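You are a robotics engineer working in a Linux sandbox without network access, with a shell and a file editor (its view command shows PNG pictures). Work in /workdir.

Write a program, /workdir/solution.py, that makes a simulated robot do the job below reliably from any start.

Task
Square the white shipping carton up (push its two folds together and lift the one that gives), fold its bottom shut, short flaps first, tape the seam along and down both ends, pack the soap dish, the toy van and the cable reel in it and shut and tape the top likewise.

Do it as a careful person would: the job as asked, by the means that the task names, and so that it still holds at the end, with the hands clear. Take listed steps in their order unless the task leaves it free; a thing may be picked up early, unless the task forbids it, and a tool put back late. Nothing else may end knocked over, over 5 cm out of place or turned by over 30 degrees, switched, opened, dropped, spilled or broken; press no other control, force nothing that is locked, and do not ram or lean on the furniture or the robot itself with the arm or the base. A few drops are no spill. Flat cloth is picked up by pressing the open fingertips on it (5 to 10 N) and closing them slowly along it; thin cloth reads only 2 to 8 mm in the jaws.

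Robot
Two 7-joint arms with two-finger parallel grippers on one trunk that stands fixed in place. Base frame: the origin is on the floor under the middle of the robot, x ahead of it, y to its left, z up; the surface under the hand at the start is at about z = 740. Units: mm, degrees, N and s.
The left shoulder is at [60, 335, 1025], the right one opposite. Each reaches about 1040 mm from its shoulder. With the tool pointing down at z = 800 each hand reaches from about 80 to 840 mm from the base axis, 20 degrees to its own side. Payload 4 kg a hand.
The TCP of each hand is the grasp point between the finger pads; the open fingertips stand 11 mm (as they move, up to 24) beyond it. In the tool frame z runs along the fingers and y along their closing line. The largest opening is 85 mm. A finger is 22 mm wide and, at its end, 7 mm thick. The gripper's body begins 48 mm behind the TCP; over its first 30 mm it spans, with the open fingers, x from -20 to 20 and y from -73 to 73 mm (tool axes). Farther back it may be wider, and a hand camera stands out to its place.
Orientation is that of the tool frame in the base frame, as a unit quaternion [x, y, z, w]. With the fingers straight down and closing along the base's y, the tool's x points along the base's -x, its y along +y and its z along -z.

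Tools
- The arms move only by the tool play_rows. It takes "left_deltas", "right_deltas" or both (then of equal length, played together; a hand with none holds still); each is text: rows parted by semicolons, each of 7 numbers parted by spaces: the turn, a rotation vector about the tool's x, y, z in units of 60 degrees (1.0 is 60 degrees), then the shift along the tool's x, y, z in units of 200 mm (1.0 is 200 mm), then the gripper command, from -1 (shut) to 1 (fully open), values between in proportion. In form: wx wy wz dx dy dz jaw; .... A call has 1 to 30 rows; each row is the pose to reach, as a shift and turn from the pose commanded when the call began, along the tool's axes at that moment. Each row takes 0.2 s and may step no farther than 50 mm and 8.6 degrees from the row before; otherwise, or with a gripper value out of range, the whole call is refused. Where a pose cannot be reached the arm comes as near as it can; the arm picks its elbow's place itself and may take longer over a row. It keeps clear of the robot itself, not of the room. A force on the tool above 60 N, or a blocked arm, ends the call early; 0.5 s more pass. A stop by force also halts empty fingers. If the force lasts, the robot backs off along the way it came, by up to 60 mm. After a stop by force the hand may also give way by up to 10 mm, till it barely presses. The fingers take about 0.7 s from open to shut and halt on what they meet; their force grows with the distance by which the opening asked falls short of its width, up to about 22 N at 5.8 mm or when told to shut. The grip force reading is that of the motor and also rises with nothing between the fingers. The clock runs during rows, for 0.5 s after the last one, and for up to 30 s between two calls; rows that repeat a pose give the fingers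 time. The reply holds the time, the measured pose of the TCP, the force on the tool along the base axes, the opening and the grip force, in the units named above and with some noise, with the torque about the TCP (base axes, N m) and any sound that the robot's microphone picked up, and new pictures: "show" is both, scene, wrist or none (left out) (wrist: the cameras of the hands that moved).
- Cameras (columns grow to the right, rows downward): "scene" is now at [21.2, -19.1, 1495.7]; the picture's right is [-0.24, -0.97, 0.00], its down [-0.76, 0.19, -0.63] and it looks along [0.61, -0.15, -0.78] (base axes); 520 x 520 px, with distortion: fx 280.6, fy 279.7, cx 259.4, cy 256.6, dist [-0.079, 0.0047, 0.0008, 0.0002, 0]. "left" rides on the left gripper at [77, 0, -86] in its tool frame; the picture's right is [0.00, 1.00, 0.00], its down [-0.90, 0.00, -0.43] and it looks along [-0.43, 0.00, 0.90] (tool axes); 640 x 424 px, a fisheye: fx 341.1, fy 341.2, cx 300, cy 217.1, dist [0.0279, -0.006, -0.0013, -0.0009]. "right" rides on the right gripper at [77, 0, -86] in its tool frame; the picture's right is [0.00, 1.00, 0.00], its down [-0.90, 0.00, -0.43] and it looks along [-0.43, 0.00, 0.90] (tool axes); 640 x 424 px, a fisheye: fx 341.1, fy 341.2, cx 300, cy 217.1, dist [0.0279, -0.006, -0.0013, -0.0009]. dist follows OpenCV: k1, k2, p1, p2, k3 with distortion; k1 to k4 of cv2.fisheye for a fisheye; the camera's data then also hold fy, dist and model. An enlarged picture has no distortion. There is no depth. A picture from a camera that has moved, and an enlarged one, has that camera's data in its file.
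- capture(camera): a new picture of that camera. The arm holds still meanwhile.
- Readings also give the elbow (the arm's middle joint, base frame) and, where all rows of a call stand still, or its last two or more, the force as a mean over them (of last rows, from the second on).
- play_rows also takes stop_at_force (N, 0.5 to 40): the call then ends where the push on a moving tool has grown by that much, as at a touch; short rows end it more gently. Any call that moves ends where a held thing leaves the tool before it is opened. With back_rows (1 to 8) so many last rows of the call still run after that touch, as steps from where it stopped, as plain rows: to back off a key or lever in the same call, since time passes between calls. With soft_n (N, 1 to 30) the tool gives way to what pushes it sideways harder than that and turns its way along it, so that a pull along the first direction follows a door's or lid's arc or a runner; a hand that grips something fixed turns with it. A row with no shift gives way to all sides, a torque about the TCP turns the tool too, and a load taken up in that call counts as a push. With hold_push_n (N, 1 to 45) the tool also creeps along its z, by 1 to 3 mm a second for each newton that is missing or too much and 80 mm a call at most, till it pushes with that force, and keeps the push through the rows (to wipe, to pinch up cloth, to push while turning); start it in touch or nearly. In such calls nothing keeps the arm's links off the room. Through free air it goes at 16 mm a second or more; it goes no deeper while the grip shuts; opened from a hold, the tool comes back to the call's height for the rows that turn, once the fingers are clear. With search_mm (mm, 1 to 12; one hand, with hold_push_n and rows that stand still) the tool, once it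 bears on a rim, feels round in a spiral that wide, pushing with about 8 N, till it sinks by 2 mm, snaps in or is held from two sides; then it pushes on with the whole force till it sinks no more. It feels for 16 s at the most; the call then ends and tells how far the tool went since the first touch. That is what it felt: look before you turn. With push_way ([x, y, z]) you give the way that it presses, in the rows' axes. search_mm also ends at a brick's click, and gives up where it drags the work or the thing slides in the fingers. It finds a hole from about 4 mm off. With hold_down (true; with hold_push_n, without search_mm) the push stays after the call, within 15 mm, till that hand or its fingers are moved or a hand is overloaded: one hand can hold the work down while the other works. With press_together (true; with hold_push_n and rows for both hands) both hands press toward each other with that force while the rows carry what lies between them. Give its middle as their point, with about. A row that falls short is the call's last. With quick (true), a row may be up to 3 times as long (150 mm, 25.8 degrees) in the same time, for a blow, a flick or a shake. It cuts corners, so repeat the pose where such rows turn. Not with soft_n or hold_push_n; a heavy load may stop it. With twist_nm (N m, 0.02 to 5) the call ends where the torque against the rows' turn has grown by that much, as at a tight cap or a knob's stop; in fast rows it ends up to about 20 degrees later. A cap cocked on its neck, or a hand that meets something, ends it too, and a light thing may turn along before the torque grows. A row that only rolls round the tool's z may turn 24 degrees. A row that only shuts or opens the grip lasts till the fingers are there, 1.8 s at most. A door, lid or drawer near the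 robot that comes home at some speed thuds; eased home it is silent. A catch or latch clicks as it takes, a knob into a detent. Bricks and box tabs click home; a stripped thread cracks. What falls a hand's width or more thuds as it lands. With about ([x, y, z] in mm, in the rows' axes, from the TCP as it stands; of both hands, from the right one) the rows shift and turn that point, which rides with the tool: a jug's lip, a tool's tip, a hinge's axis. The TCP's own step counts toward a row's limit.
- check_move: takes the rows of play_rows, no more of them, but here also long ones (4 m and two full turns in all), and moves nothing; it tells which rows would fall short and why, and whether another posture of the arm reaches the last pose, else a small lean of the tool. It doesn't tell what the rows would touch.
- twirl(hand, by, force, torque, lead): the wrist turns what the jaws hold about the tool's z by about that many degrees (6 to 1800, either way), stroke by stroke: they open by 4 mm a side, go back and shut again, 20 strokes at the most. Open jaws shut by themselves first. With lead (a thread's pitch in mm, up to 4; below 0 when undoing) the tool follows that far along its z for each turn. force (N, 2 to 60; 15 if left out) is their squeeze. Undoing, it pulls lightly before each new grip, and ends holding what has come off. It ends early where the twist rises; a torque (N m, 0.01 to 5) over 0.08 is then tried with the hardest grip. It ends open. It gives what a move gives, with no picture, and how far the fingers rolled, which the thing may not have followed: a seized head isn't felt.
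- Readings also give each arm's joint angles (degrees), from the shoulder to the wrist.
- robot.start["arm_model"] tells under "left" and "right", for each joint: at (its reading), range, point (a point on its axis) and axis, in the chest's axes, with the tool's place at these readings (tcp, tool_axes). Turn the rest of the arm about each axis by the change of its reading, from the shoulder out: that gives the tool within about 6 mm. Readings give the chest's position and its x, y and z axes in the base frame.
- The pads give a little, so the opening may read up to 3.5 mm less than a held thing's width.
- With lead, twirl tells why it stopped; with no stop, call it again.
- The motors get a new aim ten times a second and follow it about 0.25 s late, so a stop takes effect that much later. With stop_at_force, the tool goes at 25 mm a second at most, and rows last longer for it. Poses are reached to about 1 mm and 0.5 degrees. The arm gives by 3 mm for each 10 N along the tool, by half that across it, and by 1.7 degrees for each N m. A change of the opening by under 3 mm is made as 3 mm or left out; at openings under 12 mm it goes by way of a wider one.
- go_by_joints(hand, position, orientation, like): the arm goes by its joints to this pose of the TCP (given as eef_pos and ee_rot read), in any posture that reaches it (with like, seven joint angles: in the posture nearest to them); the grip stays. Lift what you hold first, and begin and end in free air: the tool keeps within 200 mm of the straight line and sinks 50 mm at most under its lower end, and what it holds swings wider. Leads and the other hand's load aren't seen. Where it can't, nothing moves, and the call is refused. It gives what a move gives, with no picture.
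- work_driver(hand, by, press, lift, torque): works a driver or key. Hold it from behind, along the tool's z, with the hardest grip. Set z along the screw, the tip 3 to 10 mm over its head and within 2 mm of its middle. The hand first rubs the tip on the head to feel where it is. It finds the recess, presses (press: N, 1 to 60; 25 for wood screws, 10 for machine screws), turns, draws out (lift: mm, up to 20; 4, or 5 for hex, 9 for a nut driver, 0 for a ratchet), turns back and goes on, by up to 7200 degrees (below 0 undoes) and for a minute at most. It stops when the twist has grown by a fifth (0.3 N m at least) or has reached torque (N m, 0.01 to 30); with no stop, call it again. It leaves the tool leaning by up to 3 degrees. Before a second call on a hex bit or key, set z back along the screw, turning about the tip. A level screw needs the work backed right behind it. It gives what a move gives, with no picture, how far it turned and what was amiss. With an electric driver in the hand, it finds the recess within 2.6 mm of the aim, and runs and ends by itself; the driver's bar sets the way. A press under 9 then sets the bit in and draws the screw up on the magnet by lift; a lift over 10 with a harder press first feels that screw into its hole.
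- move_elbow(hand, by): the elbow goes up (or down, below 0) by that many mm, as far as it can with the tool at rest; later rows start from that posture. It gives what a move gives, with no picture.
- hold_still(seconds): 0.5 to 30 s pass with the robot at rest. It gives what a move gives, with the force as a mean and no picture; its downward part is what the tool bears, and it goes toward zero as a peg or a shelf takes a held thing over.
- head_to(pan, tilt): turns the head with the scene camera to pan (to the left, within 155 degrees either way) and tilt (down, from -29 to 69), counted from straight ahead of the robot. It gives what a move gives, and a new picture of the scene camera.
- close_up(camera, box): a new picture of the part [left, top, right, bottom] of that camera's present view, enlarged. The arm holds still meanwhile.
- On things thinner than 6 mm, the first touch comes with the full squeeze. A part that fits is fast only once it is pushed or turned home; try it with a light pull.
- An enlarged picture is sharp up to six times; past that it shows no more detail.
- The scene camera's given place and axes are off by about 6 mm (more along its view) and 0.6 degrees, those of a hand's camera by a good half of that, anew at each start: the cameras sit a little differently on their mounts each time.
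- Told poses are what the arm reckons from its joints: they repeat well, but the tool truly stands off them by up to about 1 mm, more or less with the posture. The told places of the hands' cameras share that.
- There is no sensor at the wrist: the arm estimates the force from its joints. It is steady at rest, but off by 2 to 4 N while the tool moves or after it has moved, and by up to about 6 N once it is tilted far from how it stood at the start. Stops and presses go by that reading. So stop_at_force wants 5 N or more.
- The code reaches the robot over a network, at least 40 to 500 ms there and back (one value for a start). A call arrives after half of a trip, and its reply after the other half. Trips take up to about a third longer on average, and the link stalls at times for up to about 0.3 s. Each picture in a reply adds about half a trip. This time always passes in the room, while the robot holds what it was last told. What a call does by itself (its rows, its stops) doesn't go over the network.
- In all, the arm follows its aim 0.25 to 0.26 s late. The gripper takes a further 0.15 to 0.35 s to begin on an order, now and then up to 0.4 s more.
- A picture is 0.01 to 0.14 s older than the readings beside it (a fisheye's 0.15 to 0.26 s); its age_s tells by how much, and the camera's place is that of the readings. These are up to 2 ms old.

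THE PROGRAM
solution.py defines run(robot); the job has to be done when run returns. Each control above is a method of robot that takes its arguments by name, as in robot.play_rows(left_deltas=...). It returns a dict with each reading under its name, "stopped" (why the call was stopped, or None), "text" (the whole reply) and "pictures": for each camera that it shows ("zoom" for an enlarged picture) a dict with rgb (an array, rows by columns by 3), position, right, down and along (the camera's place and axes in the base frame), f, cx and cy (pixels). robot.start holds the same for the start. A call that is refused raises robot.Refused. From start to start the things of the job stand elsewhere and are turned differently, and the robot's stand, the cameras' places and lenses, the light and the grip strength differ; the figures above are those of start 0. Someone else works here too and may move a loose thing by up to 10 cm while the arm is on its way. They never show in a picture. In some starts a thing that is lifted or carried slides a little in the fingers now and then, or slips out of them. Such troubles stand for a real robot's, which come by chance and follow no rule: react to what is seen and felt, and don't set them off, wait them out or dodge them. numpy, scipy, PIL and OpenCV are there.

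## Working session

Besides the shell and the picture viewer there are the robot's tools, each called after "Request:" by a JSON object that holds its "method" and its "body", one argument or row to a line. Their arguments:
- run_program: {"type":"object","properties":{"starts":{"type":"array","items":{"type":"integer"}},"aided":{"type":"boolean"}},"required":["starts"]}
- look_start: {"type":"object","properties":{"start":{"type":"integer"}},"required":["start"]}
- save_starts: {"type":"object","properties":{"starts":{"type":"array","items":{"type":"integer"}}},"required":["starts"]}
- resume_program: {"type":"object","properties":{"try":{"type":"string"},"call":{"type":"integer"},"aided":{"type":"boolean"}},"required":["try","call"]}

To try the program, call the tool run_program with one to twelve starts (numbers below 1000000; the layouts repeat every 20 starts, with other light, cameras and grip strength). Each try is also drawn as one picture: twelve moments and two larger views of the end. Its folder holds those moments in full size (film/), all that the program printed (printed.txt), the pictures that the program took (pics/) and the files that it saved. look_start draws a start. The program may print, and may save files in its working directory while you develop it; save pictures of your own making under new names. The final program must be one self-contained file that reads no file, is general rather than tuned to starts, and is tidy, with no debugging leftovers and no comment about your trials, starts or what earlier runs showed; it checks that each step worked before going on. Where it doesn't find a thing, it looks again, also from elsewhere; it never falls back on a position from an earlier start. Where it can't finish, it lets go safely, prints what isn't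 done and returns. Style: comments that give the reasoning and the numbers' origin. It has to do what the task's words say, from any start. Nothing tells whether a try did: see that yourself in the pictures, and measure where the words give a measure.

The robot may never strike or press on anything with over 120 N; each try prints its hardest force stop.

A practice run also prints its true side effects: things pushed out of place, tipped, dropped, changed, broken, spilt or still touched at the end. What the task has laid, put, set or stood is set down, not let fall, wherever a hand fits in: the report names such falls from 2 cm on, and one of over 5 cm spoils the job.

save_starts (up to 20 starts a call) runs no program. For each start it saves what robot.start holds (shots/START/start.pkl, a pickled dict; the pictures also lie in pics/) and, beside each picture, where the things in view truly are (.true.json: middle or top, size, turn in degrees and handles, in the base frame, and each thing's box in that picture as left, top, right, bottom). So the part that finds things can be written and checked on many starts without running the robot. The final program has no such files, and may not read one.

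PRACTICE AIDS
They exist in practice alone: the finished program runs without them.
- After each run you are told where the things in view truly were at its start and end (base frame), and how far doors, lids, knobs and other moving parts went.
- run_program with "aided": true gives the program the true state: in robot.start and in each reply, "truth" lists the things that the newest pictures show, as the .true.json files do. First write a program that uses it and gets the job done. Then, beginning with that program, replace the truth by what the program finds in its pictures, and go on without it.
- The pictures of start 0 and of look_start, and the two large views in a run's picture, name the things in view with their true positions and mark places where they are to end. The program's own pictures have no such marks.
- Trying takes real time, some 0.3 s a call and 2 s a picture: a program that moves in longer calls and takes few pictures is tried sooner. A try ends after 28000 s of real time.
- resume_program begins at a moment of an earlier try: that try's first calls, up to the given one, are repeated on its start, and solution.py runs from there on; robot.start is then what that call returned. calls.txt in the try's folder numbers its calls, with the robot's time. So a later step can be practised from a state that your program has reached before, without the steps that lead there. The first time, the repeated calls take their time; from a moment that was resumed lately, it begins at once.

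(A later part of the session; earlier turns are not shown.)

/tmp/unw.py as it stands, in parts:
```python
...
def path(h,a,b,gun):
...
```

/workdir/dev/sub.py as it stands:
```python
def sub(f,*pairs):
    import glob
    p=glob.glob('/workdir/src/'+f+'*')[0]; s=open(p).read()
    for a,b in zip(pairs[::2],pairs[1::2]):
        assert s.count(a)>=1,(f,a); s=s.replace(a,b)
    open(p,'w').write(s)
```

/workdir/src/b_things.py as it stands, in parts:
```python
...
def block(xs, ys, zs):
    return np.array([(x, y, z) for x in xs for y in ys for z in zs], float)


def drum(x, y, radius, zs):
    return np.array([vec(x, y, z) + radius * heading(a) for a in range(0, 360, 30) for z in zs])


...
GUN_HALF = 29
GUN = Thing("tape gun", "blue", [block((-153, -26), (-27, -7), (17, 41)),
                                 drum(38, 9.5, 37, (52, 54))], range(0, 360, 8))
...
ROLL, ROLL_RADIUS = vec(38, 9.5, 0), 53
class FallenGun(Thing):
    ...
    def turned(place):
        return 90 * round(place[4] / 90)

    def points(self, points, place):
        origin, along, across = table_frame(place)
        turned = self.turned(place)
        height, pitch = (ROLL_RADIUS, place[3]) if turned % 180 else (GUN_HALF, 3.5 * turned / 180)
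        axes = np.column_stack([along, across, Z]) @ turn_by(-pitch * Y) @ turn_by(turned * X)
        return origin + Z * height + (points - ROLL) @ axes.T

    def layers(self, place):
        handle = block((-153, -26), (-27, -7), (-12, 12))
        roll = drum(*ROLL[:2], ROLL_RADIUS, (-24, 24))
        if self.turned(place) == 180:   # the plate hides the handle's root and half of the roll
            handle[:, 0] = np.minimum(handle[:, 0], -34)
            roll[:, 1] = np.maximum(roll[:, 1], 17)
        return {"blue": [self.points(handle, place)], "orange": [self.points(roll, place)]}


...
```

```bash
cd /workdir; cat src/h_pack.py src/i_job.py; cat dev/build.sh dev/dropped.py dev/res.py; ls dev
```

```text
# ---------------------------------------------------------------- packing

FLOOR = 7       # the inside of the shut bottom, above the table

# For each of the goods: its width in the jaws, the fingertips' height above its foot, the
# hand's tilt toward its camera, where it is lowered (along and across the carton), the
# camera's heading there (from the carton's), and how far along it ends.
Packing = namedtuple("Packing", "width tips tilt spot camera end")
# The hand's linkage is 136 mm wide, so upright it stays within 30 mm of the middle. The van
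# pushes the dish on toward one end, and the reel gets to the other in a leaning hand. The
# van, the tallest, ends in the middle, where the short flaps don't dip.
PACKING = {DISH: Packing(54, 4, 0, (-31, -16), 90, -31),
           VAN: Packing(32, 7, 0, (28, -16), 90, 0),
           REEL: Packing(48, 6, 15, (66, 10), 205, 66)}


class Packer:
    """The right hand takes the goods into the open carton, which the left hand watches."""

    def __init__(self, hands, scene, carton):
        self.hands, self.scene, self.carton = hands, scene, carton
        self.places = {}        # where the goods that are still to pack were last seen
        self.taken = None       # the one that has left its place

    @staticmethod
    def holding(thing, foot, camera, opening):
        """The pose that holds a thing with the middle of its foot at a point."""
        how = PACKING[thing]
        axes = leaning(heading(camera), how.tilt, heading(camera))
        return {"right": Pose(foot + Z * (how.tips + fingertip(how.width)), axes, opening)}

    def on_board(self, thing, place, height, opening):
        """Of the two ways round, the one that turns the camera away from the carton."""
        foot = table_frame(place)[0] + Z * (BOARD + height)
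        away = heading_of(foot - self.carton.frame()[0])
        first = away if thing is REEL else away + wrap(place[2] - away, 180)
        camera = camera_side("right", foot, first)
        if thing is not REEL:
            camera = first if abs(camera - first) < 10 else first + 180
        return self.holding(thing, foot, camera, opening)

    def in_carton(self, thing, u, height, opening=0, place=None):
        how, place = PACKING[thing], self.carton.place if place is None else place
        origin, along, across = table_frame(place)
        foot = origin + along * u + across * how.spot[1] + Z * (FLOOR + height)
        return self.holding(thing, foot, place[2] + how.camera, opening)

    def hover(self, thing, opening):
        """Looks at a thing and at its neighbours from above, and returns its place."""
        self.places[thing] = self.scene.approach(
            thing, self.places[thing], lambda place: self.on_board(thing, place, 140, opening))
        for other in self.places.keys() - {thing}:
            seen = locate(self.scene.views, other, self.places[other], 120)
            if seen is not None:
                self.places[other] = seen
        return self.places[thing]

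    def has_room(self, thing, place, opening):
        """Whether the fingers, 12.5 mm thick, keep 5 mm from the other goods."""
        origin, along, across = table_frame(place)
        outside = opening / 2 + 12.5
        corners = origin + block((-PAD, 0, PAD), (-outside, outside), (0,)) @ [along, across, Z]
        hulls = [cv2.convexHull(other.solids(self.places[other])[0][:, :2].astype(np.float32))
                 for other in self.places.keys() - {thing}]
        return all(cv2.pointPolygonTest(hull, (x, y), True) < -5
                   for hull in hulls for x, y, _ in corners)

    def push_out(self, thing, place):
        """Pushes a crowded thing along its length, with half-open fingers against its end,
        till they will fit beside it."""
        hands, width = self.hands, PACKING[thing].width
        behind = thing.shape[0][:, 0].max() + PAD + 10
        for shift in sorted(range(-85, 86, 10), key=abs):
            way = np.sign(shift) * heading(place[2])
            start, end = place - behind * way, place + abs(shift) * way
            if self.has_room(thing, start, width - 22) and self.has_room(thing, end, width + 22):
                break
        else:
            raise Trouble(f"there is no room round the {thing.name}")
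        low = self.on_board(thing, start, 0, width - 22)
        hands.travel(all_moved(low, 50 * Z))
        if hands.go(low, stop_at_force=10):
            raise Trouble(f"there is no room behind the {thing.name}")
        hands.go(40, all_moved(low, (abs(shift) + 15) * way), all_moved(low, abs(shift) * way))
        self.places[thing] = end

    def pick(self, thing):
        hands, width = self.hands, PACKING[thing].width
        hands.park("right")
        place = self.hover(thing, width + 22)
        if not self.has_room(thing, place, width + 22):
            self.push_out(thing, place)
            place = self.hover(thing, width + 22)
        hands.travel(self.on_board(thing, place, 140, width + 22))
        hands.go(self.on_board(thing, place, 45, width + 22))
        blocked = hands.go(self.on_board(thing, place, 0, width + 22), stop_at_force=10)
        if blocked or not 20 < hands.grip("right", 0) < width + 10:
            hands.grip("right", width + 22)
            raise Trouble(f"the {thing.name} was not caught")
        hands.laden.add("right")
        self.taken = thing
        hands.go(80, self.on_board(thing, place, 50, 0))

    def let_go(self):
        hands = self.hands
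        hands.laden.discard("right")
        hands.grip("right", hands.pose("right").opening + 10)
        hands.go(40, {"right": moved(hands.aim["right"], 30 * Z)})

    def put_back(self):
        thing, place = self.taken, self.places[self.taken]
        self.hands.travel(self.on_board(thing, place, 50, 0))
        self.hands.go(self.on_board(thing, place, -25, 0), stop_at_force=7)
        self.let_go()
        self.taken = None

    def over_carton(self, thing, opening):
        def stance(place):
            watch = moved(self.carton.flap_poses(place, True, 0, 90)["left"], 110 * Z)
            return {"left": watch._replace(opening=85),
                    **self.in_carton(thing, PACKING[thing].spot[0], 190, opening, place)}

        self.carton.approach(stance)

    def lower(self, thing, u):
        """Down till the thing stands. Returns how far above the floor its foot was due."""
        goal = self.in_carton(thing, u, -25)
        if not self.hands.go(goal, stop_at_force=7):
            raise Trouble(f"the {thing.name} did not meet the carton's floor")
        return self.hands.pose("right").position[2] - goal["right"].position[2] - 25

    def set_down(self, thing):
        hands, how = self.hands, PACKING[thing]
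        self.over_carton(thing, 0)
        hands.go(120, self.in_carton(thing, how.spot[0], 55))
        height = self.lower(thing, how.spot[0])
        if height > 18:
            raise Trouble(f"something is in the {thing.name}'s way")
        if how.end != how.spot[0]:
            hands.go(30, *(self.in_carton(thing, u, height + 3) for u in (how.spot[0], how.end)))
            self.lower(thing, how.end)
        self.let_go()
        hands.go(150, self.in_carton(thing, how.end, 190, hands.aim["right"].opening))

    def is_inside(self, thing, view):
        """Whether 3 square centimetres of its colour show in the carton."""
        origin, along, across = table_frame(self.carton.place)
        grid = block(range(-95, 96, 5), range(-65, 66, 5), (FLOOR + 20,)) @ [along, across, Z]
        return (view.sample(thing.colour, (origin + grid)[None]) > 0.5).sum() * 25 > 300

    def pack(self, thing):
        if self.taken is thing:     # it has slipped from the hand, into the carton or beside it
            self.over_carton(thing, 85)
            if any(self.is_inside(thing, view) for view in self.scene.views):
                del self.places[thing]
                return
            self.places[thing] = self.scene.find(thing, self.places[thing], 450)
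        self.pick(thing)
        self.set_down(thing)
        if not any(self.is_inside(thing, view) for view in self.hands.look(*HANDS)):
            raise Trouble(f"the {thing.name} is not in the carton")
        del self.places[thing]


# ---------------------------------------------------------------- the job

class Job:
    def __init__(self, robot):
        self.hands = Hands(robot)
        self.scene = Scene(self.hands)
        self.carton = Carton(self.hands, self.scene)
        self.gun = TapeGun(self.hands, self.scene, self.carton)
        self.packer = Packer(self.hands, self.scene, self.carton)
        self.berths, self.fold_offset = {}, 0

    def survey(self):
        """Finds the things, and bare table to work on."""
        def seen_or_found(thing, guess):
            place = locate([view], thing, guess, 280)
            return self.scene.find(thing, guess) if place is None else place

        # The guesses only centre the search: the gun is on the left, the goods on the right.
        flat = self.carton.place = self.scene.find(self.carton.shape, vec(420, 150, 90, 2))
        view, = self.hands.look("scene")
        self.gun.home = seen_or_found(GUN, vec(460, 420, 0))
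        self.packer.places = {thing: seen_or_found(thing, vec(500, -250, 0)) for thing in PACKING}
        # Turning needs the wrists 260 mm from the shoulders, and the carton square to them.
        x, y = free_spot(view, flat, (455, 105), (455, 465), range(55, 136, 10), (80, 130, 150))
        self.berths["square"] = vec(x, y, 90)
        # For taping it stands aslant. Straighter, the gun's handle would meet the right arm;
        # more aslant, the left wrist would meet its shoulder. The gun needs room behind.
        x, y = free_spot(view, flat, (410, 60), range(390, 451, 10), range(40, 131, 10),
                         (100, 200, 120))
        self.berths["aslant"] = vec(x, y, np.interp(y, (60, 130), (42, 49)))
        # The board may lie close to the right fold; the finger goes where there is room.
        origin, along, across = table_frame(flat)
        beside = origin + block(range(-295, -254, 5), range(-25, 26, 5), (0,)) @ [along, across, Z]
        self.fold_offset = min((0, 20, -20, 40, -40), key=lambda offset: clutter(
            view, flat, beside[None] + across * offset).sum())

    def steps(self):
        """Each step's name, the berth at which the carton stands for it, and its action."""
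        def shut_and_tape(end):
            return [(f"fold the short {end} flaps", "square", carton.fold_short_flaps),
                    (f"fold the long {end} flaps", "aslant", carton.shut_long_flaps),
                    (f"tape the {end}", "aslant", self.gun.tape)]

        carton, turn = self.carton, self.carton.quarter_turn
        return [("find the things", None, self.survey),
                ("square the carton", None, lambda: carton.square(self.fold_offset)),
                ("stand it bottom up", "square", partial(turn, Box(OPEN, 0, 0), away=True)),
                *shut_and_tape("bottom"),
                ("lay it down", "square", partial(turn, Lying(SHUT), away=False)),
                ("stand it top up", "square", partial(turn, Box(SHUT, 0, 0), away=False)),
                ("spread the top flaps", "square", carton.spread_long_flaps),
                *((f"pack the {thing.name}", "square", partial(self.packer.pack, thing))
                  for thing in PACKING),
                *shut_and_tape("top"),
                ("take the hands away", None, partial(self.hands.park, *HANDS))]

    def clear_up(self):
        """After a mishap: frees the hands, puts back what they still hold, and parks them."""
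        hands, self.carton.berth = self.hands, None
        hands.laden = {hand for hand in hands.laden if hands.grip(hand, 0) > 10}
        hands.retreat()
        if "right" in hands.laden:
            self.packer.put_back()
        hands.park("right")
        if "left" in hands.laden:
            self.gun.put_back()
        hands.park("left")
        if not self.gun.at_home:
            GunRescue(hands, self.scene).bring_to(self.gun.home)
            self.gun.at_home = True

    def attempt(self, berth, action):
        """Tries a step up to eight times. Returns whether it worked."""
        for failures in range(8):
            try:
                if failures:
                    self.clear_up()
                if berth:
                    self.carton.bring_to(self.berths[berth])
                action()
                return True
            except Trouble as trouble:
                print(f"Trouble: {trouble}")
        return False


def run(robot):
    job = Job(robot)
    steps = job.steps()
    for number, (_, berth, action) in enumerate(steps):
        if not job.attempt(berth, action):
            with suppress(Trouble):
                job.clear_up()
            print("Not done: " + "; ".join(name for name, _, _ in steps[number:]) + ".")
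            return
    print("The carton is packed, and shut and taped at both ends.")
#!/bin/bash
# build.sh [final] | build.sh [extra python lines...]
cd /workdir; cat src/?_*.py > /tmp/final.py
if [ "$1" = final ]; then cp /tmp/final.py solution.py; else cat /tmp/final.py dev/hooks.py > solution.py; for l in "$@"; do if [ -f "$l" ]; then cat "$l"; else echo "$l"; fi >> solution.py; done; fi
python3 -m py_compile solution.py && wc -l /tmp/final.py
def CUSTOM(job, steps):
    def f():
        h = job.hands
        for hand in HANDS: h.resync(hand)
        h.aim['left'] = h.aim['left']._replace(opening=0); h.laden = {'left'}; job.gun.at_home = False
        job.clear_up()
    return [('x', None, f)] * 15
import sys,pickle,base64,glob
run=glob.glob(f'/workdir/runs/{sys.argv[1]}')[0]; n=int(sys.argv[2])
d=pickle.load(open(f'{run}/state{n:02d}.pkl','rb'))
print('RESUME=%r'%base64.b64encode(pickle.dumps(d[:2])).decode()); print(d[2],file=sys.stderr)
build.sh
dropped.py
e1.py
e10.py
e11.py
e12.py
e13.py
e14.py
e15.py
e2.py
e3.py
e4.py
e5.py
e6.py
e7.py
e8.py
e9.py
fg.py
hooks.py
lay.py
lib0.py
lib1.py
mk.sh
mock.py
mont.py
raw.py
res.py
sub.py
util.py
vis.py
```

```bash
cd /workdir; cat dev/hooks.py dev/fg.py dev/raw.py; ls runs | tail -20; ls runs/046*/ | head -50
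```

```text
# ================= DEV HOOKS =================
import pickle, base64, time, traceback, sys
np.set_printoptions(precision=1, suppress=True, linewidth=200)
LOG = open('log.txt', 'a')
TRUTH = {}
def log(*a):
    print(*a, file=LOG); LOG.flush()
def say(*a):
    print(*a); log(*a)
def f0(v): return '[' + ' '.join('%.0f' % x for x in v) + ']'
def f1(v): return '[' + ' '.join('%.1f' % x for x in v) + ']'
_call = Hands.call
NCALL = [0]; HH = []
def call(self, control, **a):
    if not HH: HH.append(self)
    r = _call(self, control, **a); NCALL[0] += 1
    t = r.get('truth')
    if t:
        for th in (t['things'] if isinstance(t, dict) else t): TRUTH[th['name'].replace('white shipping carton ', '')] = th
    extra = [l for l in r['text'].split('\n') if not l.startswith(('time', 'left_', 'right_', 'chest', 'head')) and 'joints allow' not in l and 'stops so far' not in l and 'picture' not in l]
    if extra and control != 'capture': log('   TEXT', NCALL[0], ' / '.join(extra)[:260])
    if control == 'go_by_joints': h = a['hand']; log(NCALL[0], 't%.0f' % r['time'], 'JOINTS', h, f0(self.read(h, 'eef_pos')), f0(self.read(h, 'joint angles')))
    return r
Hands.call = call
_go = Hands.go
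def go(self, *s, **o):
    who = sys._getframe(1).f_code.co_name
    try: return _go(self, *s, **o)
    finally:
        used = [h for h in HANDS if any(h in x for x in s if isinstance(x, dict))]
        log(NCALL[0], 't%.0f' % self.readings['time'], who, *('| %s p%s e%s F%s M%s w%.0f q%s' % (h[0].upper(), f0(self.read(h, 'eef_pos')), f1(self.held_back(h)), f1(self.read(h, 'force')), f1(self.read(h, 'moment')), self.read(h, 'grip_width'), f0(self.read(h, 'joint angles'))) for h in used))
Hands.go = go
def true_place(thing):
    if isinstance(thing, HeldGun):
        t = TRUTH.get('blue tape gun'); log('  GUN', t and {k: t[k] for k in ('centre', 'yaw', 'tilt', 'handles') if k in t}, 'model centre', f1(thing.points(vec(0, 0, 0), 38)), f1(thing.points(vec(0, 0, 0), 0))); return None
    if isinstance(thing, FallenGun):
        t = TRUTH.get('blue tape gun'); log('  GUN', t and {k: t[k] for k in ('centre', 'yaw', 'tilt', 'handles') if k in t}); return None
    if thing.name == 'carton':
        i = TRUTH.get('inside')
        if not i: return None
        yaw = i['yaw'] + 180; top = vec(*i['top'])
        if isinstance(thing, (Tube, Lying)):
            return vec(*(top + 45 * heading(yaw - 90))[:2], wrap(yaw), TRUTH.get('left wall', {}).get('now', 0))
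        yaw = wrap(yaw - 70, 180) + 70; th = TRUTH.get('left wall', {}).get('now', 90)
        return vec(*(top - 72 * cos_sin(th)[0] * heading(yaw))[:2], yaw)
    t = TRUTH.get('blue tape gun' if thing is GUN else thing.name)
    return vec(*t['centre'][:2], t['yaw']) if t else None
def shape_key(s): return ('Tube',) if isinstance(s, Tube) else ('Lying', s.shape[0][:, 1].max()) if isinstance(s, Lying) else ('Box', s.centre, s.short, s.long) if isinstance(s, Box) else (s.name,)
_fit = fit; NLOC = [0]
def fit(views, thing, guess, reach):
    place, share = _fit(views, thing, guess, reach); t = true_place(thing); NLOC[0] += 1
    log('  LOC', NLOC[0], *shape_key(thing), len(views), 'guess', f0(guess), 'seen', f1(place), '%.2f' % share, *(('err', f1(place[:len(t)] - t[:len(place)])) if t is not None else ()))
    pickle.dump(dict(pics=[{**v.camera, 'position': v.eye} for v in views], thing=shape_key(thing), guess=guess, reach=reach, true=t, truth=dict(TRUTH)), open('loc%03d.pkl' % NLOC[0], 'wb'))
    return place, share
_init = Trouble.__init__
def tinit(self, *a):
    _init(self, *a); log('!! TROUBLE', NCALL[0], *(f'{f.name}:{f.lineno}' for f in traceback.extract_stack()[-5:-1] if f.name != 'call'), str(a[0])[:250])
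Trouble.__init__ = tinit
def state(job):
    c = job.carton
    return dict(cal=job.hands.camera_error, aim={h: tuple(p) for h, p in job.hands.aim.items()}, laden=job.hands.laden, place=c.place, shape=shape_key(c.shape), home=job.gun.home, berths=job.berths, berth=next((k for k, b in job.berths.items() if b is c.berth), None), off=job.fold_offset, goods={t.name: p for t, p in job.packer.places.items()})
def restore(job, d):
    job.hands.aim = {h: Pose(*p) for h, p in d['aim'].items()}; job.hands.laden = d['laden']; job.carton.place = d['place']
    job.carton.shape = globals()[d['shape'][0]](*d['shape'][1:]); job.gun.home = d['home']; job.berths = d['berths']; job.carton.berth = job.berths.get(d.get('berth')); job.fold_offset = d['off']
    job.packer.places = {t: d['goods'][t.name] for t in PACKING if t.name in d['goods']}
def summary(job):
    if not TRUTH: return ''
    TRUTH.clear(); job.hands.call('capture', camera='scene'); o = ''
    for k, t in sorted(TRUTH.items()):
        if 'now' in t and abs(t['now']) > 3 and k not in ('right wall', 'back wall'): o += '%s=%.0f ' % (''.join(w[0] for w in k.split()), t['now'])
    t = true_place(job.carton.shape)
    if t is not None and job.carton.place is not None: o += 'err' + f0(job.carton.place[:3] - t[:3])
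    return o
ARM = {'left': {'at': [3.31, 17.16, -31.73, 79.21, 8.97, 86.14, 145.47], 'range': [[-175.0, 175.0], [-126.0, 126.0], [-175.0, 175.0], [2.0, 145.0], [-175.0, 175.0], [-117.0, 117.0], [-175.0, 175.0]], 'point': [[60.0, 330.0, -128.4], [60.3, 335.4, 0.0], [122.6, 338.1, 201.0], [181.1, 329.3, 403.0], [348.9, 206.3, 389.9], [436.0, 146.3, 382.8], [435.8, 146.3, 215.3]], 'axis': [[0.0, 0.0, -1.0], [0.0577, 0.9983, 0.0], [0.2945, -0.017, 0.9555], [0.5508, 0.8201, -0.1551], [0.8223, -0.565, -0.0676], [0.5664, 0.8242, 0.0004], [-0.0001, 0.0006, -1.0]], 'slides': [False, False, False, False, False, False, False], 'tcp': [435.8, 146.4, 73.3], 'tool_axes': [[-1.0, -0.0005, 0.0001], [-0.0005, 1.0, 0.0006], [-0.0001, 0.0006, -1.0]]}, 'right': {'at': [-42.15, 23.64, -87.69, 83.18, 23.79, 95.23, 137.07], 'range': [[-175.0, 175.0], [-126.0, 126.0], [-175.0, 175.0], [2.0, 145.0], [-175.0, 175.0], [-117.0, 117.0], [-175.0, 175.0]], 'point': [[60.0, -330.0, -128.4], [56.4, -334.0, 0.0], [114.6, -395.3, 192.7], [173.0, -447.8, 388.0], [320.7, -302.2, 409.9], [397.7, -230.1, 419.7], [397.9, -230.0, 252.3]], 'axis': [[0.0, 0.0, 1.0], [0.6711, 0.7414, 0.0], [-0.2972, 0.2691, -0.9161], [-0.6516, 0.6442, 0.4006], [-0.7283, -0.679, -0.0928], [-0.6818, 0.7315, -0.0011], [-0.002, -0.0004, 1.0]], 'slides': [False, False, False, False, False, False, False], 'tcp': [398.2, -229.9, 110.2], 'tool_axes': [[-1.0, -0.001, -0.002], [-0.001, 1.0, 0.0004], [0.002, 0.0004, -1.0]]}}
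def run(robot):
    if RESUME:
        robot.start.setdefault('arm_model', ARM); d = pickle.loads(base64.b64decode(RESUME))[1]; Hands.calibrate = lambda s, h: d.get('cal', {}).get(h, vec(0, 0, 0))
    job = Job(robot); log('CAL', job.hands.camera_error); steps = job.steps(); first = 0
    if RESUME:
        first, d = pickle.loads(base64.b64decode(RESUME)); restore(job, d)
    if CUSTOM: steps = CUSTOM(job, steps)
    for number, (name, berth, step) in enumerate(steps):
        if number < first: continue
        if number >= STOP: break
        log('==', number, name)
        try: bad = not job.attempt(berth, step)
        except Exception: bad = 'python'; say(traceback.format_exc()[-600:])
        if bad:
            say('FAIL', number, name); log(summary(job))
            with suppress(Trouble): job.clear_up()
            return
        s = summary(job); log('-- done', number, 'call', NCALL[0], 't%.0f' % job.hands.readings['time'], s)
        pickle.dump((number + 1, state(job), job.hands.readings['time']), open('state%02d.pkl' % (number + 1), 'wb'))
    say('END t%.0f' % job.hands.readings['time'])
RESUME = None; STOP = 99; CUSTOM = None
import sys; sys.path.insert(0,'/workdir/dev')
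from vis import *
import time
ims=[]
for a in sys.argv[2:]:
    d=load(a); th=FallenGun(); vs=[View(p) for p in d['pics']]; t0=time.time()
    pl,sh=fit(vs,th,d['guess'],max(d['reach'],200)); t=d['truth']['blue tape gun']
    print(a,pl,'%.2f'%sh,'centre err',th.points(vec(0,0,0),pl)-t['centre'],'handle err',th.points(vec(-94,-17,0),pl)-t['handles'][0],t['yaw'],t['tilt'],'%.0fs'%(time.time()-t0))
    for v in vs:
        im=Image.fromarray(v.camera['rgb']); dr=ImageDraw.Draw(im)
        p=np.vstack([outline(v,so,5)[0] for so in th.layers(pl).values()])
        for x,y in zip(*v.pixels(p)): dr.ellipse((x-.7,y-.7,x+.7,y+.7),fill=(255,0,255))
        ims+=[im,Image.fromarray((np.dstack([v.maps['orange'],v.maps['orange']/2,v.maps['blue']])*255).astype('uint8'))]
w=max(i.width for i in ims); h=max(i.height for i in ims); cols=int(sys.argv[1])
W=Image.new('RGB',(w*cols,h*((len(ims)+cols-1)//cols)))
for k,i in enumerate(ims): W.paste(i,((k%cols)*w,(k//cols)*h))
if W.width>1700: W=W.resize((1700,W.height*1700//W.width),Image.LANCZOS)
W.save('/tmp/m.png')
import sys,glob,pickle
from PIL import Image, ImageDraw
ims=[]
for a in sys.argv[2:]:
    r,n=a.split(':'); d=pickle.load(open(glob.glob(f'/workdir/runs/{r}')[0]+'/loc%03d.pkl'%int(n),'rb'))
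    for p in d['pics']:
        im=Image.fromarray(p['rgb']); ImageDraw.Draw(im).text((3,3),a,fill=(255,0,255)); ims.append(im)
    print(a,d['truth'].get('blue tape gun'))
cols=int(sys.argv[1]); w=max(i.width for i in ims); h=max(i.height for i in ims)
W=Image.new('RGB',(w*cols,h*((len(ims)+cols-1)//cols)))
for k,i in enumerate(ims): W.paste(i,((k%cols)*w,(k//cols)*h))
W.save('/tmp/m.png')
042_start5
042_start6
042_start7
042_start8
042_start9
043_start1
043_start10
043_start12
043_start14
043_start15
043_start17
043_start18
043_start19
043_start3
043_start4
043_start7
043_start9
044_start15
045_start15
046_start19
calls.txt
film
film.png
loc001.pkl
loc002.pkl
loc003.pkl
loc004.pkl
loc005.pkl
loc006.pkl
loc007.pkl
loc008.pkl
log.txt
pics
printed.txt
solution.py
state06.pkl
```

```bash
cd /workdir; grep -E "LOC|GUN" runs/046_start19/log.txt | cut -c1-250; python3 dev/fg.py 4 046_start19:2 046_start19:4 046_start19:6 046_start19:8
```

```text
  GUN {'centre': [251.0, 261.0, 767.0], 'yaw': 131.0, 'tilt': 175, 'handles': [[299.0, 179.0, 761.0]]}
  LOC 1 tape gun 1 guess [430 300 0] seen [234.3 283.2 130.8 0.0 180.0] 0.58
  GUN {'centre': [251.0, 260.0, 767.0], 'yaw': 130.0, 'tilt': 176, 'handles': [[298.0, 178.0, 761.0]]}
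  LOC 2 tape gun 1 guess [234 283 131 0 180] seen [242.2 296.7 128.9 0.0 180.0] 0.82
  GUN {'centre': [410.0, 471.0, 767.0], 'yaw': 90.0, 'tilt': 176, 'handles': [[393.0, 378.0, 761.0]]}
  LOC 3 tape gun 1 guess [430 300 0] seen [422.4 496.1 89.2 0.0 180.0] 0.68
  GUN {'centre': [410.0, 471.0, 767.0], 'yaw': 90.0, 'tilt': 176, 'handles': [[393.0, 378.0, 761.0]]}
  LOC 4 tape gun 1 guess [422 496 89 0 180] seen [426.3 510.6 88.8 0.0 180.0] 0.54
  GUN {'centre': [410.0, 475.0, 769.0], 'yaw': -90.0, 'tilt': 0, 'handles': [[393.0, 568.0, 769.0]]}
  LOC 5 tape gun 1 guess [430 300 0] seen [421.0 424.7 269.4 0.0 0.0] 0.94
  GUN {'centre': [410.0, 475.0, 769.0], 'yaw': -90.0, 'tilt': 0, 'handles': [[393.0, 568.0, 769.0]]}
  LOC 6 tape gun 1 guess [421 425 269 0 0] seen [424.7 438.5 270.5 0.0 0.0] 0.65
  GUN {'centre': [429.0, 376.0, 769.0], 'yaw': 13.0, 'tilt': 0, 'handles': [[342.0, 338.0, 769.0]]}
  LOC 7 tape gun 1 guess [430 300 0] seen [465.2 380.7 13.0 0.0 0.0] 0.87
  GUN {'centre': [429.0, 376.0, 769.0], 'yaw': 13.0, 'tilt': 0, 'handles': [[342.0, 338.0, 769.0]]}
  LOC 8 tape gun 1 guess [465 381 13 0 0] seen [467.6 395.7 13.2 0.0 0.0] 0.55
046_start19:2 [242.2 296.7 128.9   0.  180. ] 0.82 centre err [ 7.6  1.2 -0.3] handle err [ 6.4 -0.5 -0.1] 130.0 176 5s
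046_start19:4 [426.3 510.6  88.8   0.  180. ] 0.54 centre err [ 6.   1.9 -0.3] handle err [ 4.1  1.4 -0.1] 90.0 176 5s
046_start19:6 [424.7 438.5 270.5   0.    0. ] 0.65 centre err [4.9 1.4 0. ] handle err [4.1 2.3 0. ] -90.0 0 5s
046_start19:8 [467.6 395.7  13.2   0.    0. ] 0.55 centre err [3.8 1.8 0. ] handle err [3.1 1.7 0. ] 13.0 0 5s
```

View /tmp/m.png

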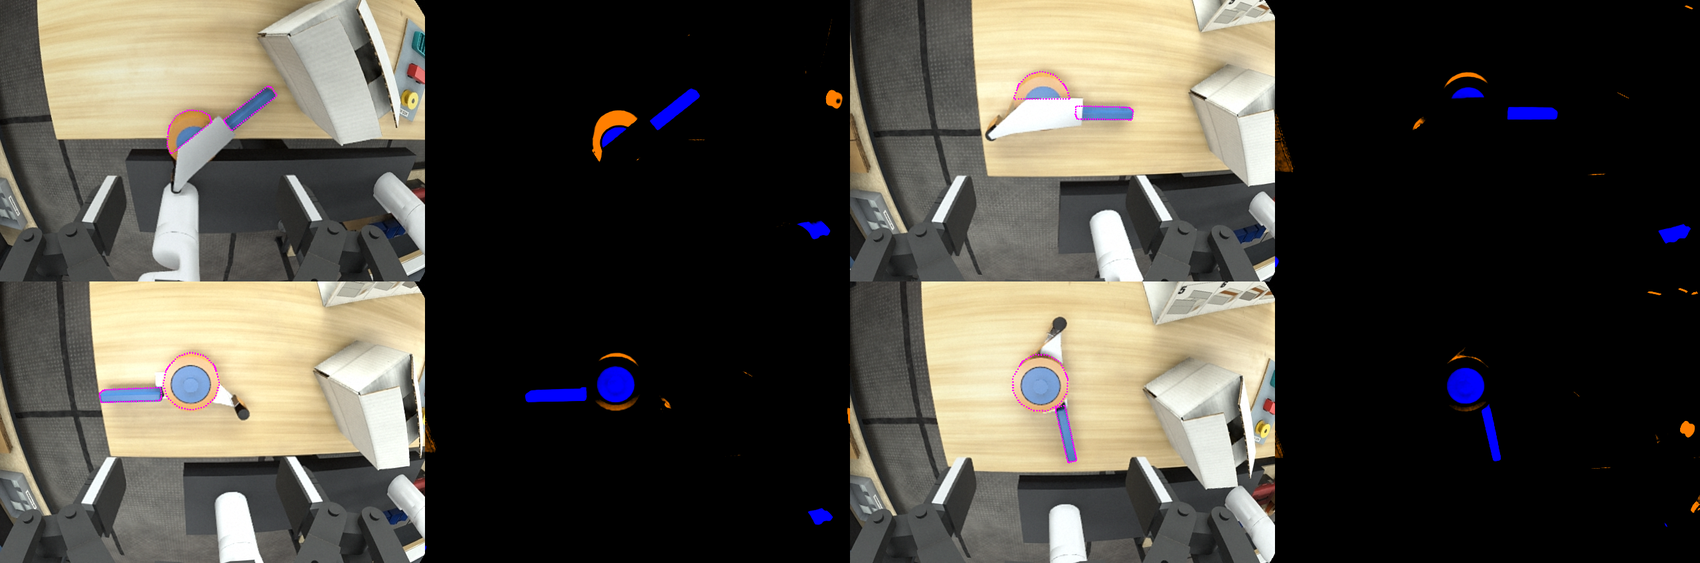

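```bash
cd /workdir; cat dev/sub.py; python3 - <<'E'
import sys; sys.path.insert(0,'dev')
from sub import sub
sub('b','''        handle = block((-153, -26), (-27, -7), (-12, 12))
        roll = drum(*ROLL[:2], ROLL_RADIUS, (-24, 24))
        if self.turned(place) == 180:   # the plate hides the handle's root and half of the roll
            handle[:, 0] = np.minimum(handle[:, 0], -34)
            roll[:, 1] = np.maximum(roll[:, 1], 17)
        return {"blue": [self.points(handle, place)], "orange": [self.points(roll, place)]}
''','''        handle, hub = (solid - GUN_HALF * Z for solid in GUN.shape)
        roll = drum(*ROLL[:2], ROLL_RADIUS, (-24, 24))
        if self.turned(place) == 180:   # the plate hides the handle's root and half of the roll
            handle[:, 0] = np.minimum(handle[:, 0], -34)
            hub, roll = (np.maximum(solid * (1, 1, -1), (-99, 17, -99)) for solid in (hub, roll))
        blue = [handle] if self.turned(place) % 180 else [handle, hub]
        return {"blue": [self.points(solid, place) for solid in blue],
                "orange": [self.points(roll, place)]}
''')
E
dev/build.sh; grep -n "tape gun" runs/043_start3/log.txt | cut -c1-160 | head -20;  grep -n "tape gun" runs/043_start7/log.txt | cut -c1-160| tail -12; grep -n "tape gun" runs/042_start2/log.txt | cut -c1-160 | head; grep -n "tape gun" runs/043_start14/log.txt | cut -c1-160 | tail
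```

```text
def sub(f,*pairs):
    import glob
    p=glob.glob('/workdir/src/'+f+'*')[0]; s=open(p).read()
    for a,b in zip(pairs[::2],pairs[1::2]):
        assert s.count(a)>=1,(f,a); s=s.replace(a,b)
    open(p,'w').write(s)
1618 /tmp/final.py
11:  LOC 2 tape gun 1 guess [460 420 0] seen [472.7 485.0 6.7] 1.00 err [1.7 11.0 0.7]
75:  LOC 16 tape gun 1 guess [473 485 7] seen [467.7 472.5 6.7] 0.98 err [-3.3 -1.5 0.7]
92:  LOC 18 tape gun 1 guess [468 472 7] seen [181.6 318.7 214.4] 0.33 err [-140.4 -109.3 181.4]
94:  LOC 19 tape gun 1 guess [468 472 7] seen [309.3 443.4 33.2] 0.31 err [-12.7 15.4 0.2]
96:  LOC 20 tape gun 1 guess [468 472 7] seen [311.7 450.0 35.0] 0.37 err [-10.3 22.0 2.0]
98:  LOC 21 tape gun 1 guess [468 472 7] seen [251.2 333.7 233.0] 0.23 err [-70.8 -94.3 200.0]
99:!! TROUBLE 120 attempt:1466 tape:1216 fetch:1036 find:631 the tape gun is not to be seen
107:  LOC 23 tape gun 1 guess [468 472 7] seen [181.1 318.0 214.4] 0.28 err [-140.9 -110.0 181.4]
109:  LOC 24 tape gun 1 guess [468 472 7] seen [309.2 443.5 33.3] 0.33 err [-12.8 15.5 0.3]
111:  LOC 25 tape gun 1 guess [468 472 7] seen [311.9 449.9 34.9] 0.37 err [-10.1 21.9 1.9]
113:  LOC 26 tape gun 1 guess [468 472 7] seen [251.5 333.2 233.3] 0.23 err [-70.5 -94.8 200.3]
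114:!! TROUBLE 143 attempt:1466 tape:1216 fetch:1036 find:631 the tape gun is not to be seen
122:  LOC 28 tape gun 1 guess [468 472 7] seen [181.3 317.8 214.6] 0.34 err [-140.7 -110.2 181.6]
124:  LOC 29 tape gun 1 guess [468 472 7] seen [177.9 317.0 212.9] 0.31 err [-144.1 -111.0 179.9]
126:  LOC 30 tape gun 1 guess [468 472 7] seen [313.2 450.8 34.7] 0.37 err [-8.8 22.8 1.7]
128:  LOC 31 tape gun 1 guess [468 472 7] seen [251.5 333.4 233.3] 0.23 err [-70.5 -94.6 200.3]
129:!! TROUBLE 166 attempt:1466 tape:1216 fetch:1036 find:631 the tape gun is not to be seen
137:  LOC 33 tape gun 1 guess [468 472 7] seen [181.1 318.8 214.1] 0.31 err [-140.9 -109.2 181.1]
139:  LOC 34 tape gun 1 guess [468 472 7] seen [309.7 442.9 33.0] 0.31 err [-12.3 14.9 0.0]
141:  LOC 35 tape gun 1 guess [468 472 7] seen [313.2 450.4 34.7] 0.37 err [-8.8 22.4 1.7]
510:  LOC 87 tape gun 1 guess [376 220 270] seen [372.4 219.9 269.2] 0.41 err [-0.6 -175.1 179.2]
512:  LOC 88 tape gun 1 guess [376 220 270] seen [363.8 222.5 624.6] 0.37 err [-8.2 -171.5 535.6]
514:  LOC 89 tape gun 1 guess [376 220 270] seen [364.5 222.4 625.6] 0.48 err [-7.5 -170.6 536.6]
516:  LOC 90 tape gun 1 guess [364 222 626] seen [364.7 218.5 628.4] 0.41 err [-5.3 -174.5 539.4]
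518:  LOC 91 tape gun 1 guess [364 222 626] seen [359.5 219.3 624.4] 0.42 err [-8.5 -172.7 536.4]
520:  LOC 92 tape gun 1 guess [364 222 626] seen [355.3 218.2 624.2] 0.43 err [-9.7 -173.8 536.2]
522:  LOC 93 tape gun 1 guess [364 222 626] seen [355.6 218.0 624.0] 0.43 err [-10.4 -173.0 536.0]
524:  LOC 94 tape gun 1 guess [364 222 626] seen [358.4 215.9 628.5] 0.45 err [-4.6 -175.1 540.5]
526:  LOC 95 tape gun 1 guess [358 216 628] seen [354.5 216.1 627.4] 0.41 err [-6.5 -174.9 539.4]
528:  LOC 96 tape gun 1 guess [358 216 628] seen [347.1 218.1 983.1] 0.38 err [-13.9 -171.9 896.1]
530:  LOC 97 tape gun 1 guess [358 216 628] seen [347.0 217.1 984.1] 0.48 err [-12.0 -172.9 897.1]
531:!! TROUBLE 655 attempt:1466 tape:1216 fetch:1038 approach:645 the tape gun does not stay in one place
4:  LOC 2 tape gun 1 guess [460 420 0] seen [424.2 566.5 8.0] 0.99 err [10.2 31.5 1.0]
67:  LOC 16 tape gun 1 guess [424 566 8] seen [410.5 534.2 7.2] 1.00 err [-3.5 -0.8 0.2]
69:  LOC 17 tape gun 1 guess [411 534 7] seen [411.1 534.6 7.1] 1.00 err [-2.9 -0.4 0.1]
86:  LOC 19 tape gun 1 guess [411 535 7] seen [289.4 285.2 245.6] 0.56 err [-66.6 -142.8 177.6]
88:  LOC 20 tape gun 1 guess [289 285 246] seen [289.8 269.8 247.2] 0.41 err [-66.2 -158.2 179.2]
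90:  LOC 21 tape gun 1 guess [289 285 246] seen [289.3 285.2 245.5] 0.56 err [-66.7 -142.8 177.5]
92:  LOC 22 tape gun 1 guess [289 285 246] seen [289.7 270.0 247.2] 0.41 err [-66.3 -158.0 179.2]
94:  LOC 23 tape gun 1 guess [289 285 246] seen [289.4 285.3 245.6] 0.56 err [-66.6 -142.7 177.6]
96:  LOC 24 tape gun 1 guess [289 285 246] seen [289.6 269.9 247.2] 0.41 err [-66.4 -158.1 179.2]
98:  LOC 25 tape gun 1 guess [289 285 246] seen [289.4 285.3 245.6] 0.56 err [-66.6 -142.7 177.6]
11:  LOC 2 tape gun 1 guess [460 420 0] seen [448.1 547.0 16.7] 0.91 err [8.1 -4.0 0.7]
74:  LOC 16 tape gun 1 guess [448 547 17] seen [438.7 549.6 16.2] 0.96 err [-1.3 -1.4 0.2]
82:  LOC 17 tape gun 1 guess [0 0 20 0] seen [17.6 -0.5 38.7 -16.9] 0.88
281:  LOC 40 tape gun 1 guess [439 550 16] seen [441.7 550.2 16.4] 1.00 err [-1.3 -0.8 0.4]
289:  LOC 41 tape gun 1 guess [0 0 20 0] seen [18.0 -0.6 36.5 -14.9] 0.88
382:  LOC 44 tape gun 1 guess [442 550 16] seen [445.8 551.4 16.7] 0.97 err [-1.2 -0.6 0.7]
390:  LOC 45 tape gun 1 guess [0 0 20 0] seen [19.1 -0.3 36.0 -16.0] 0.88
```

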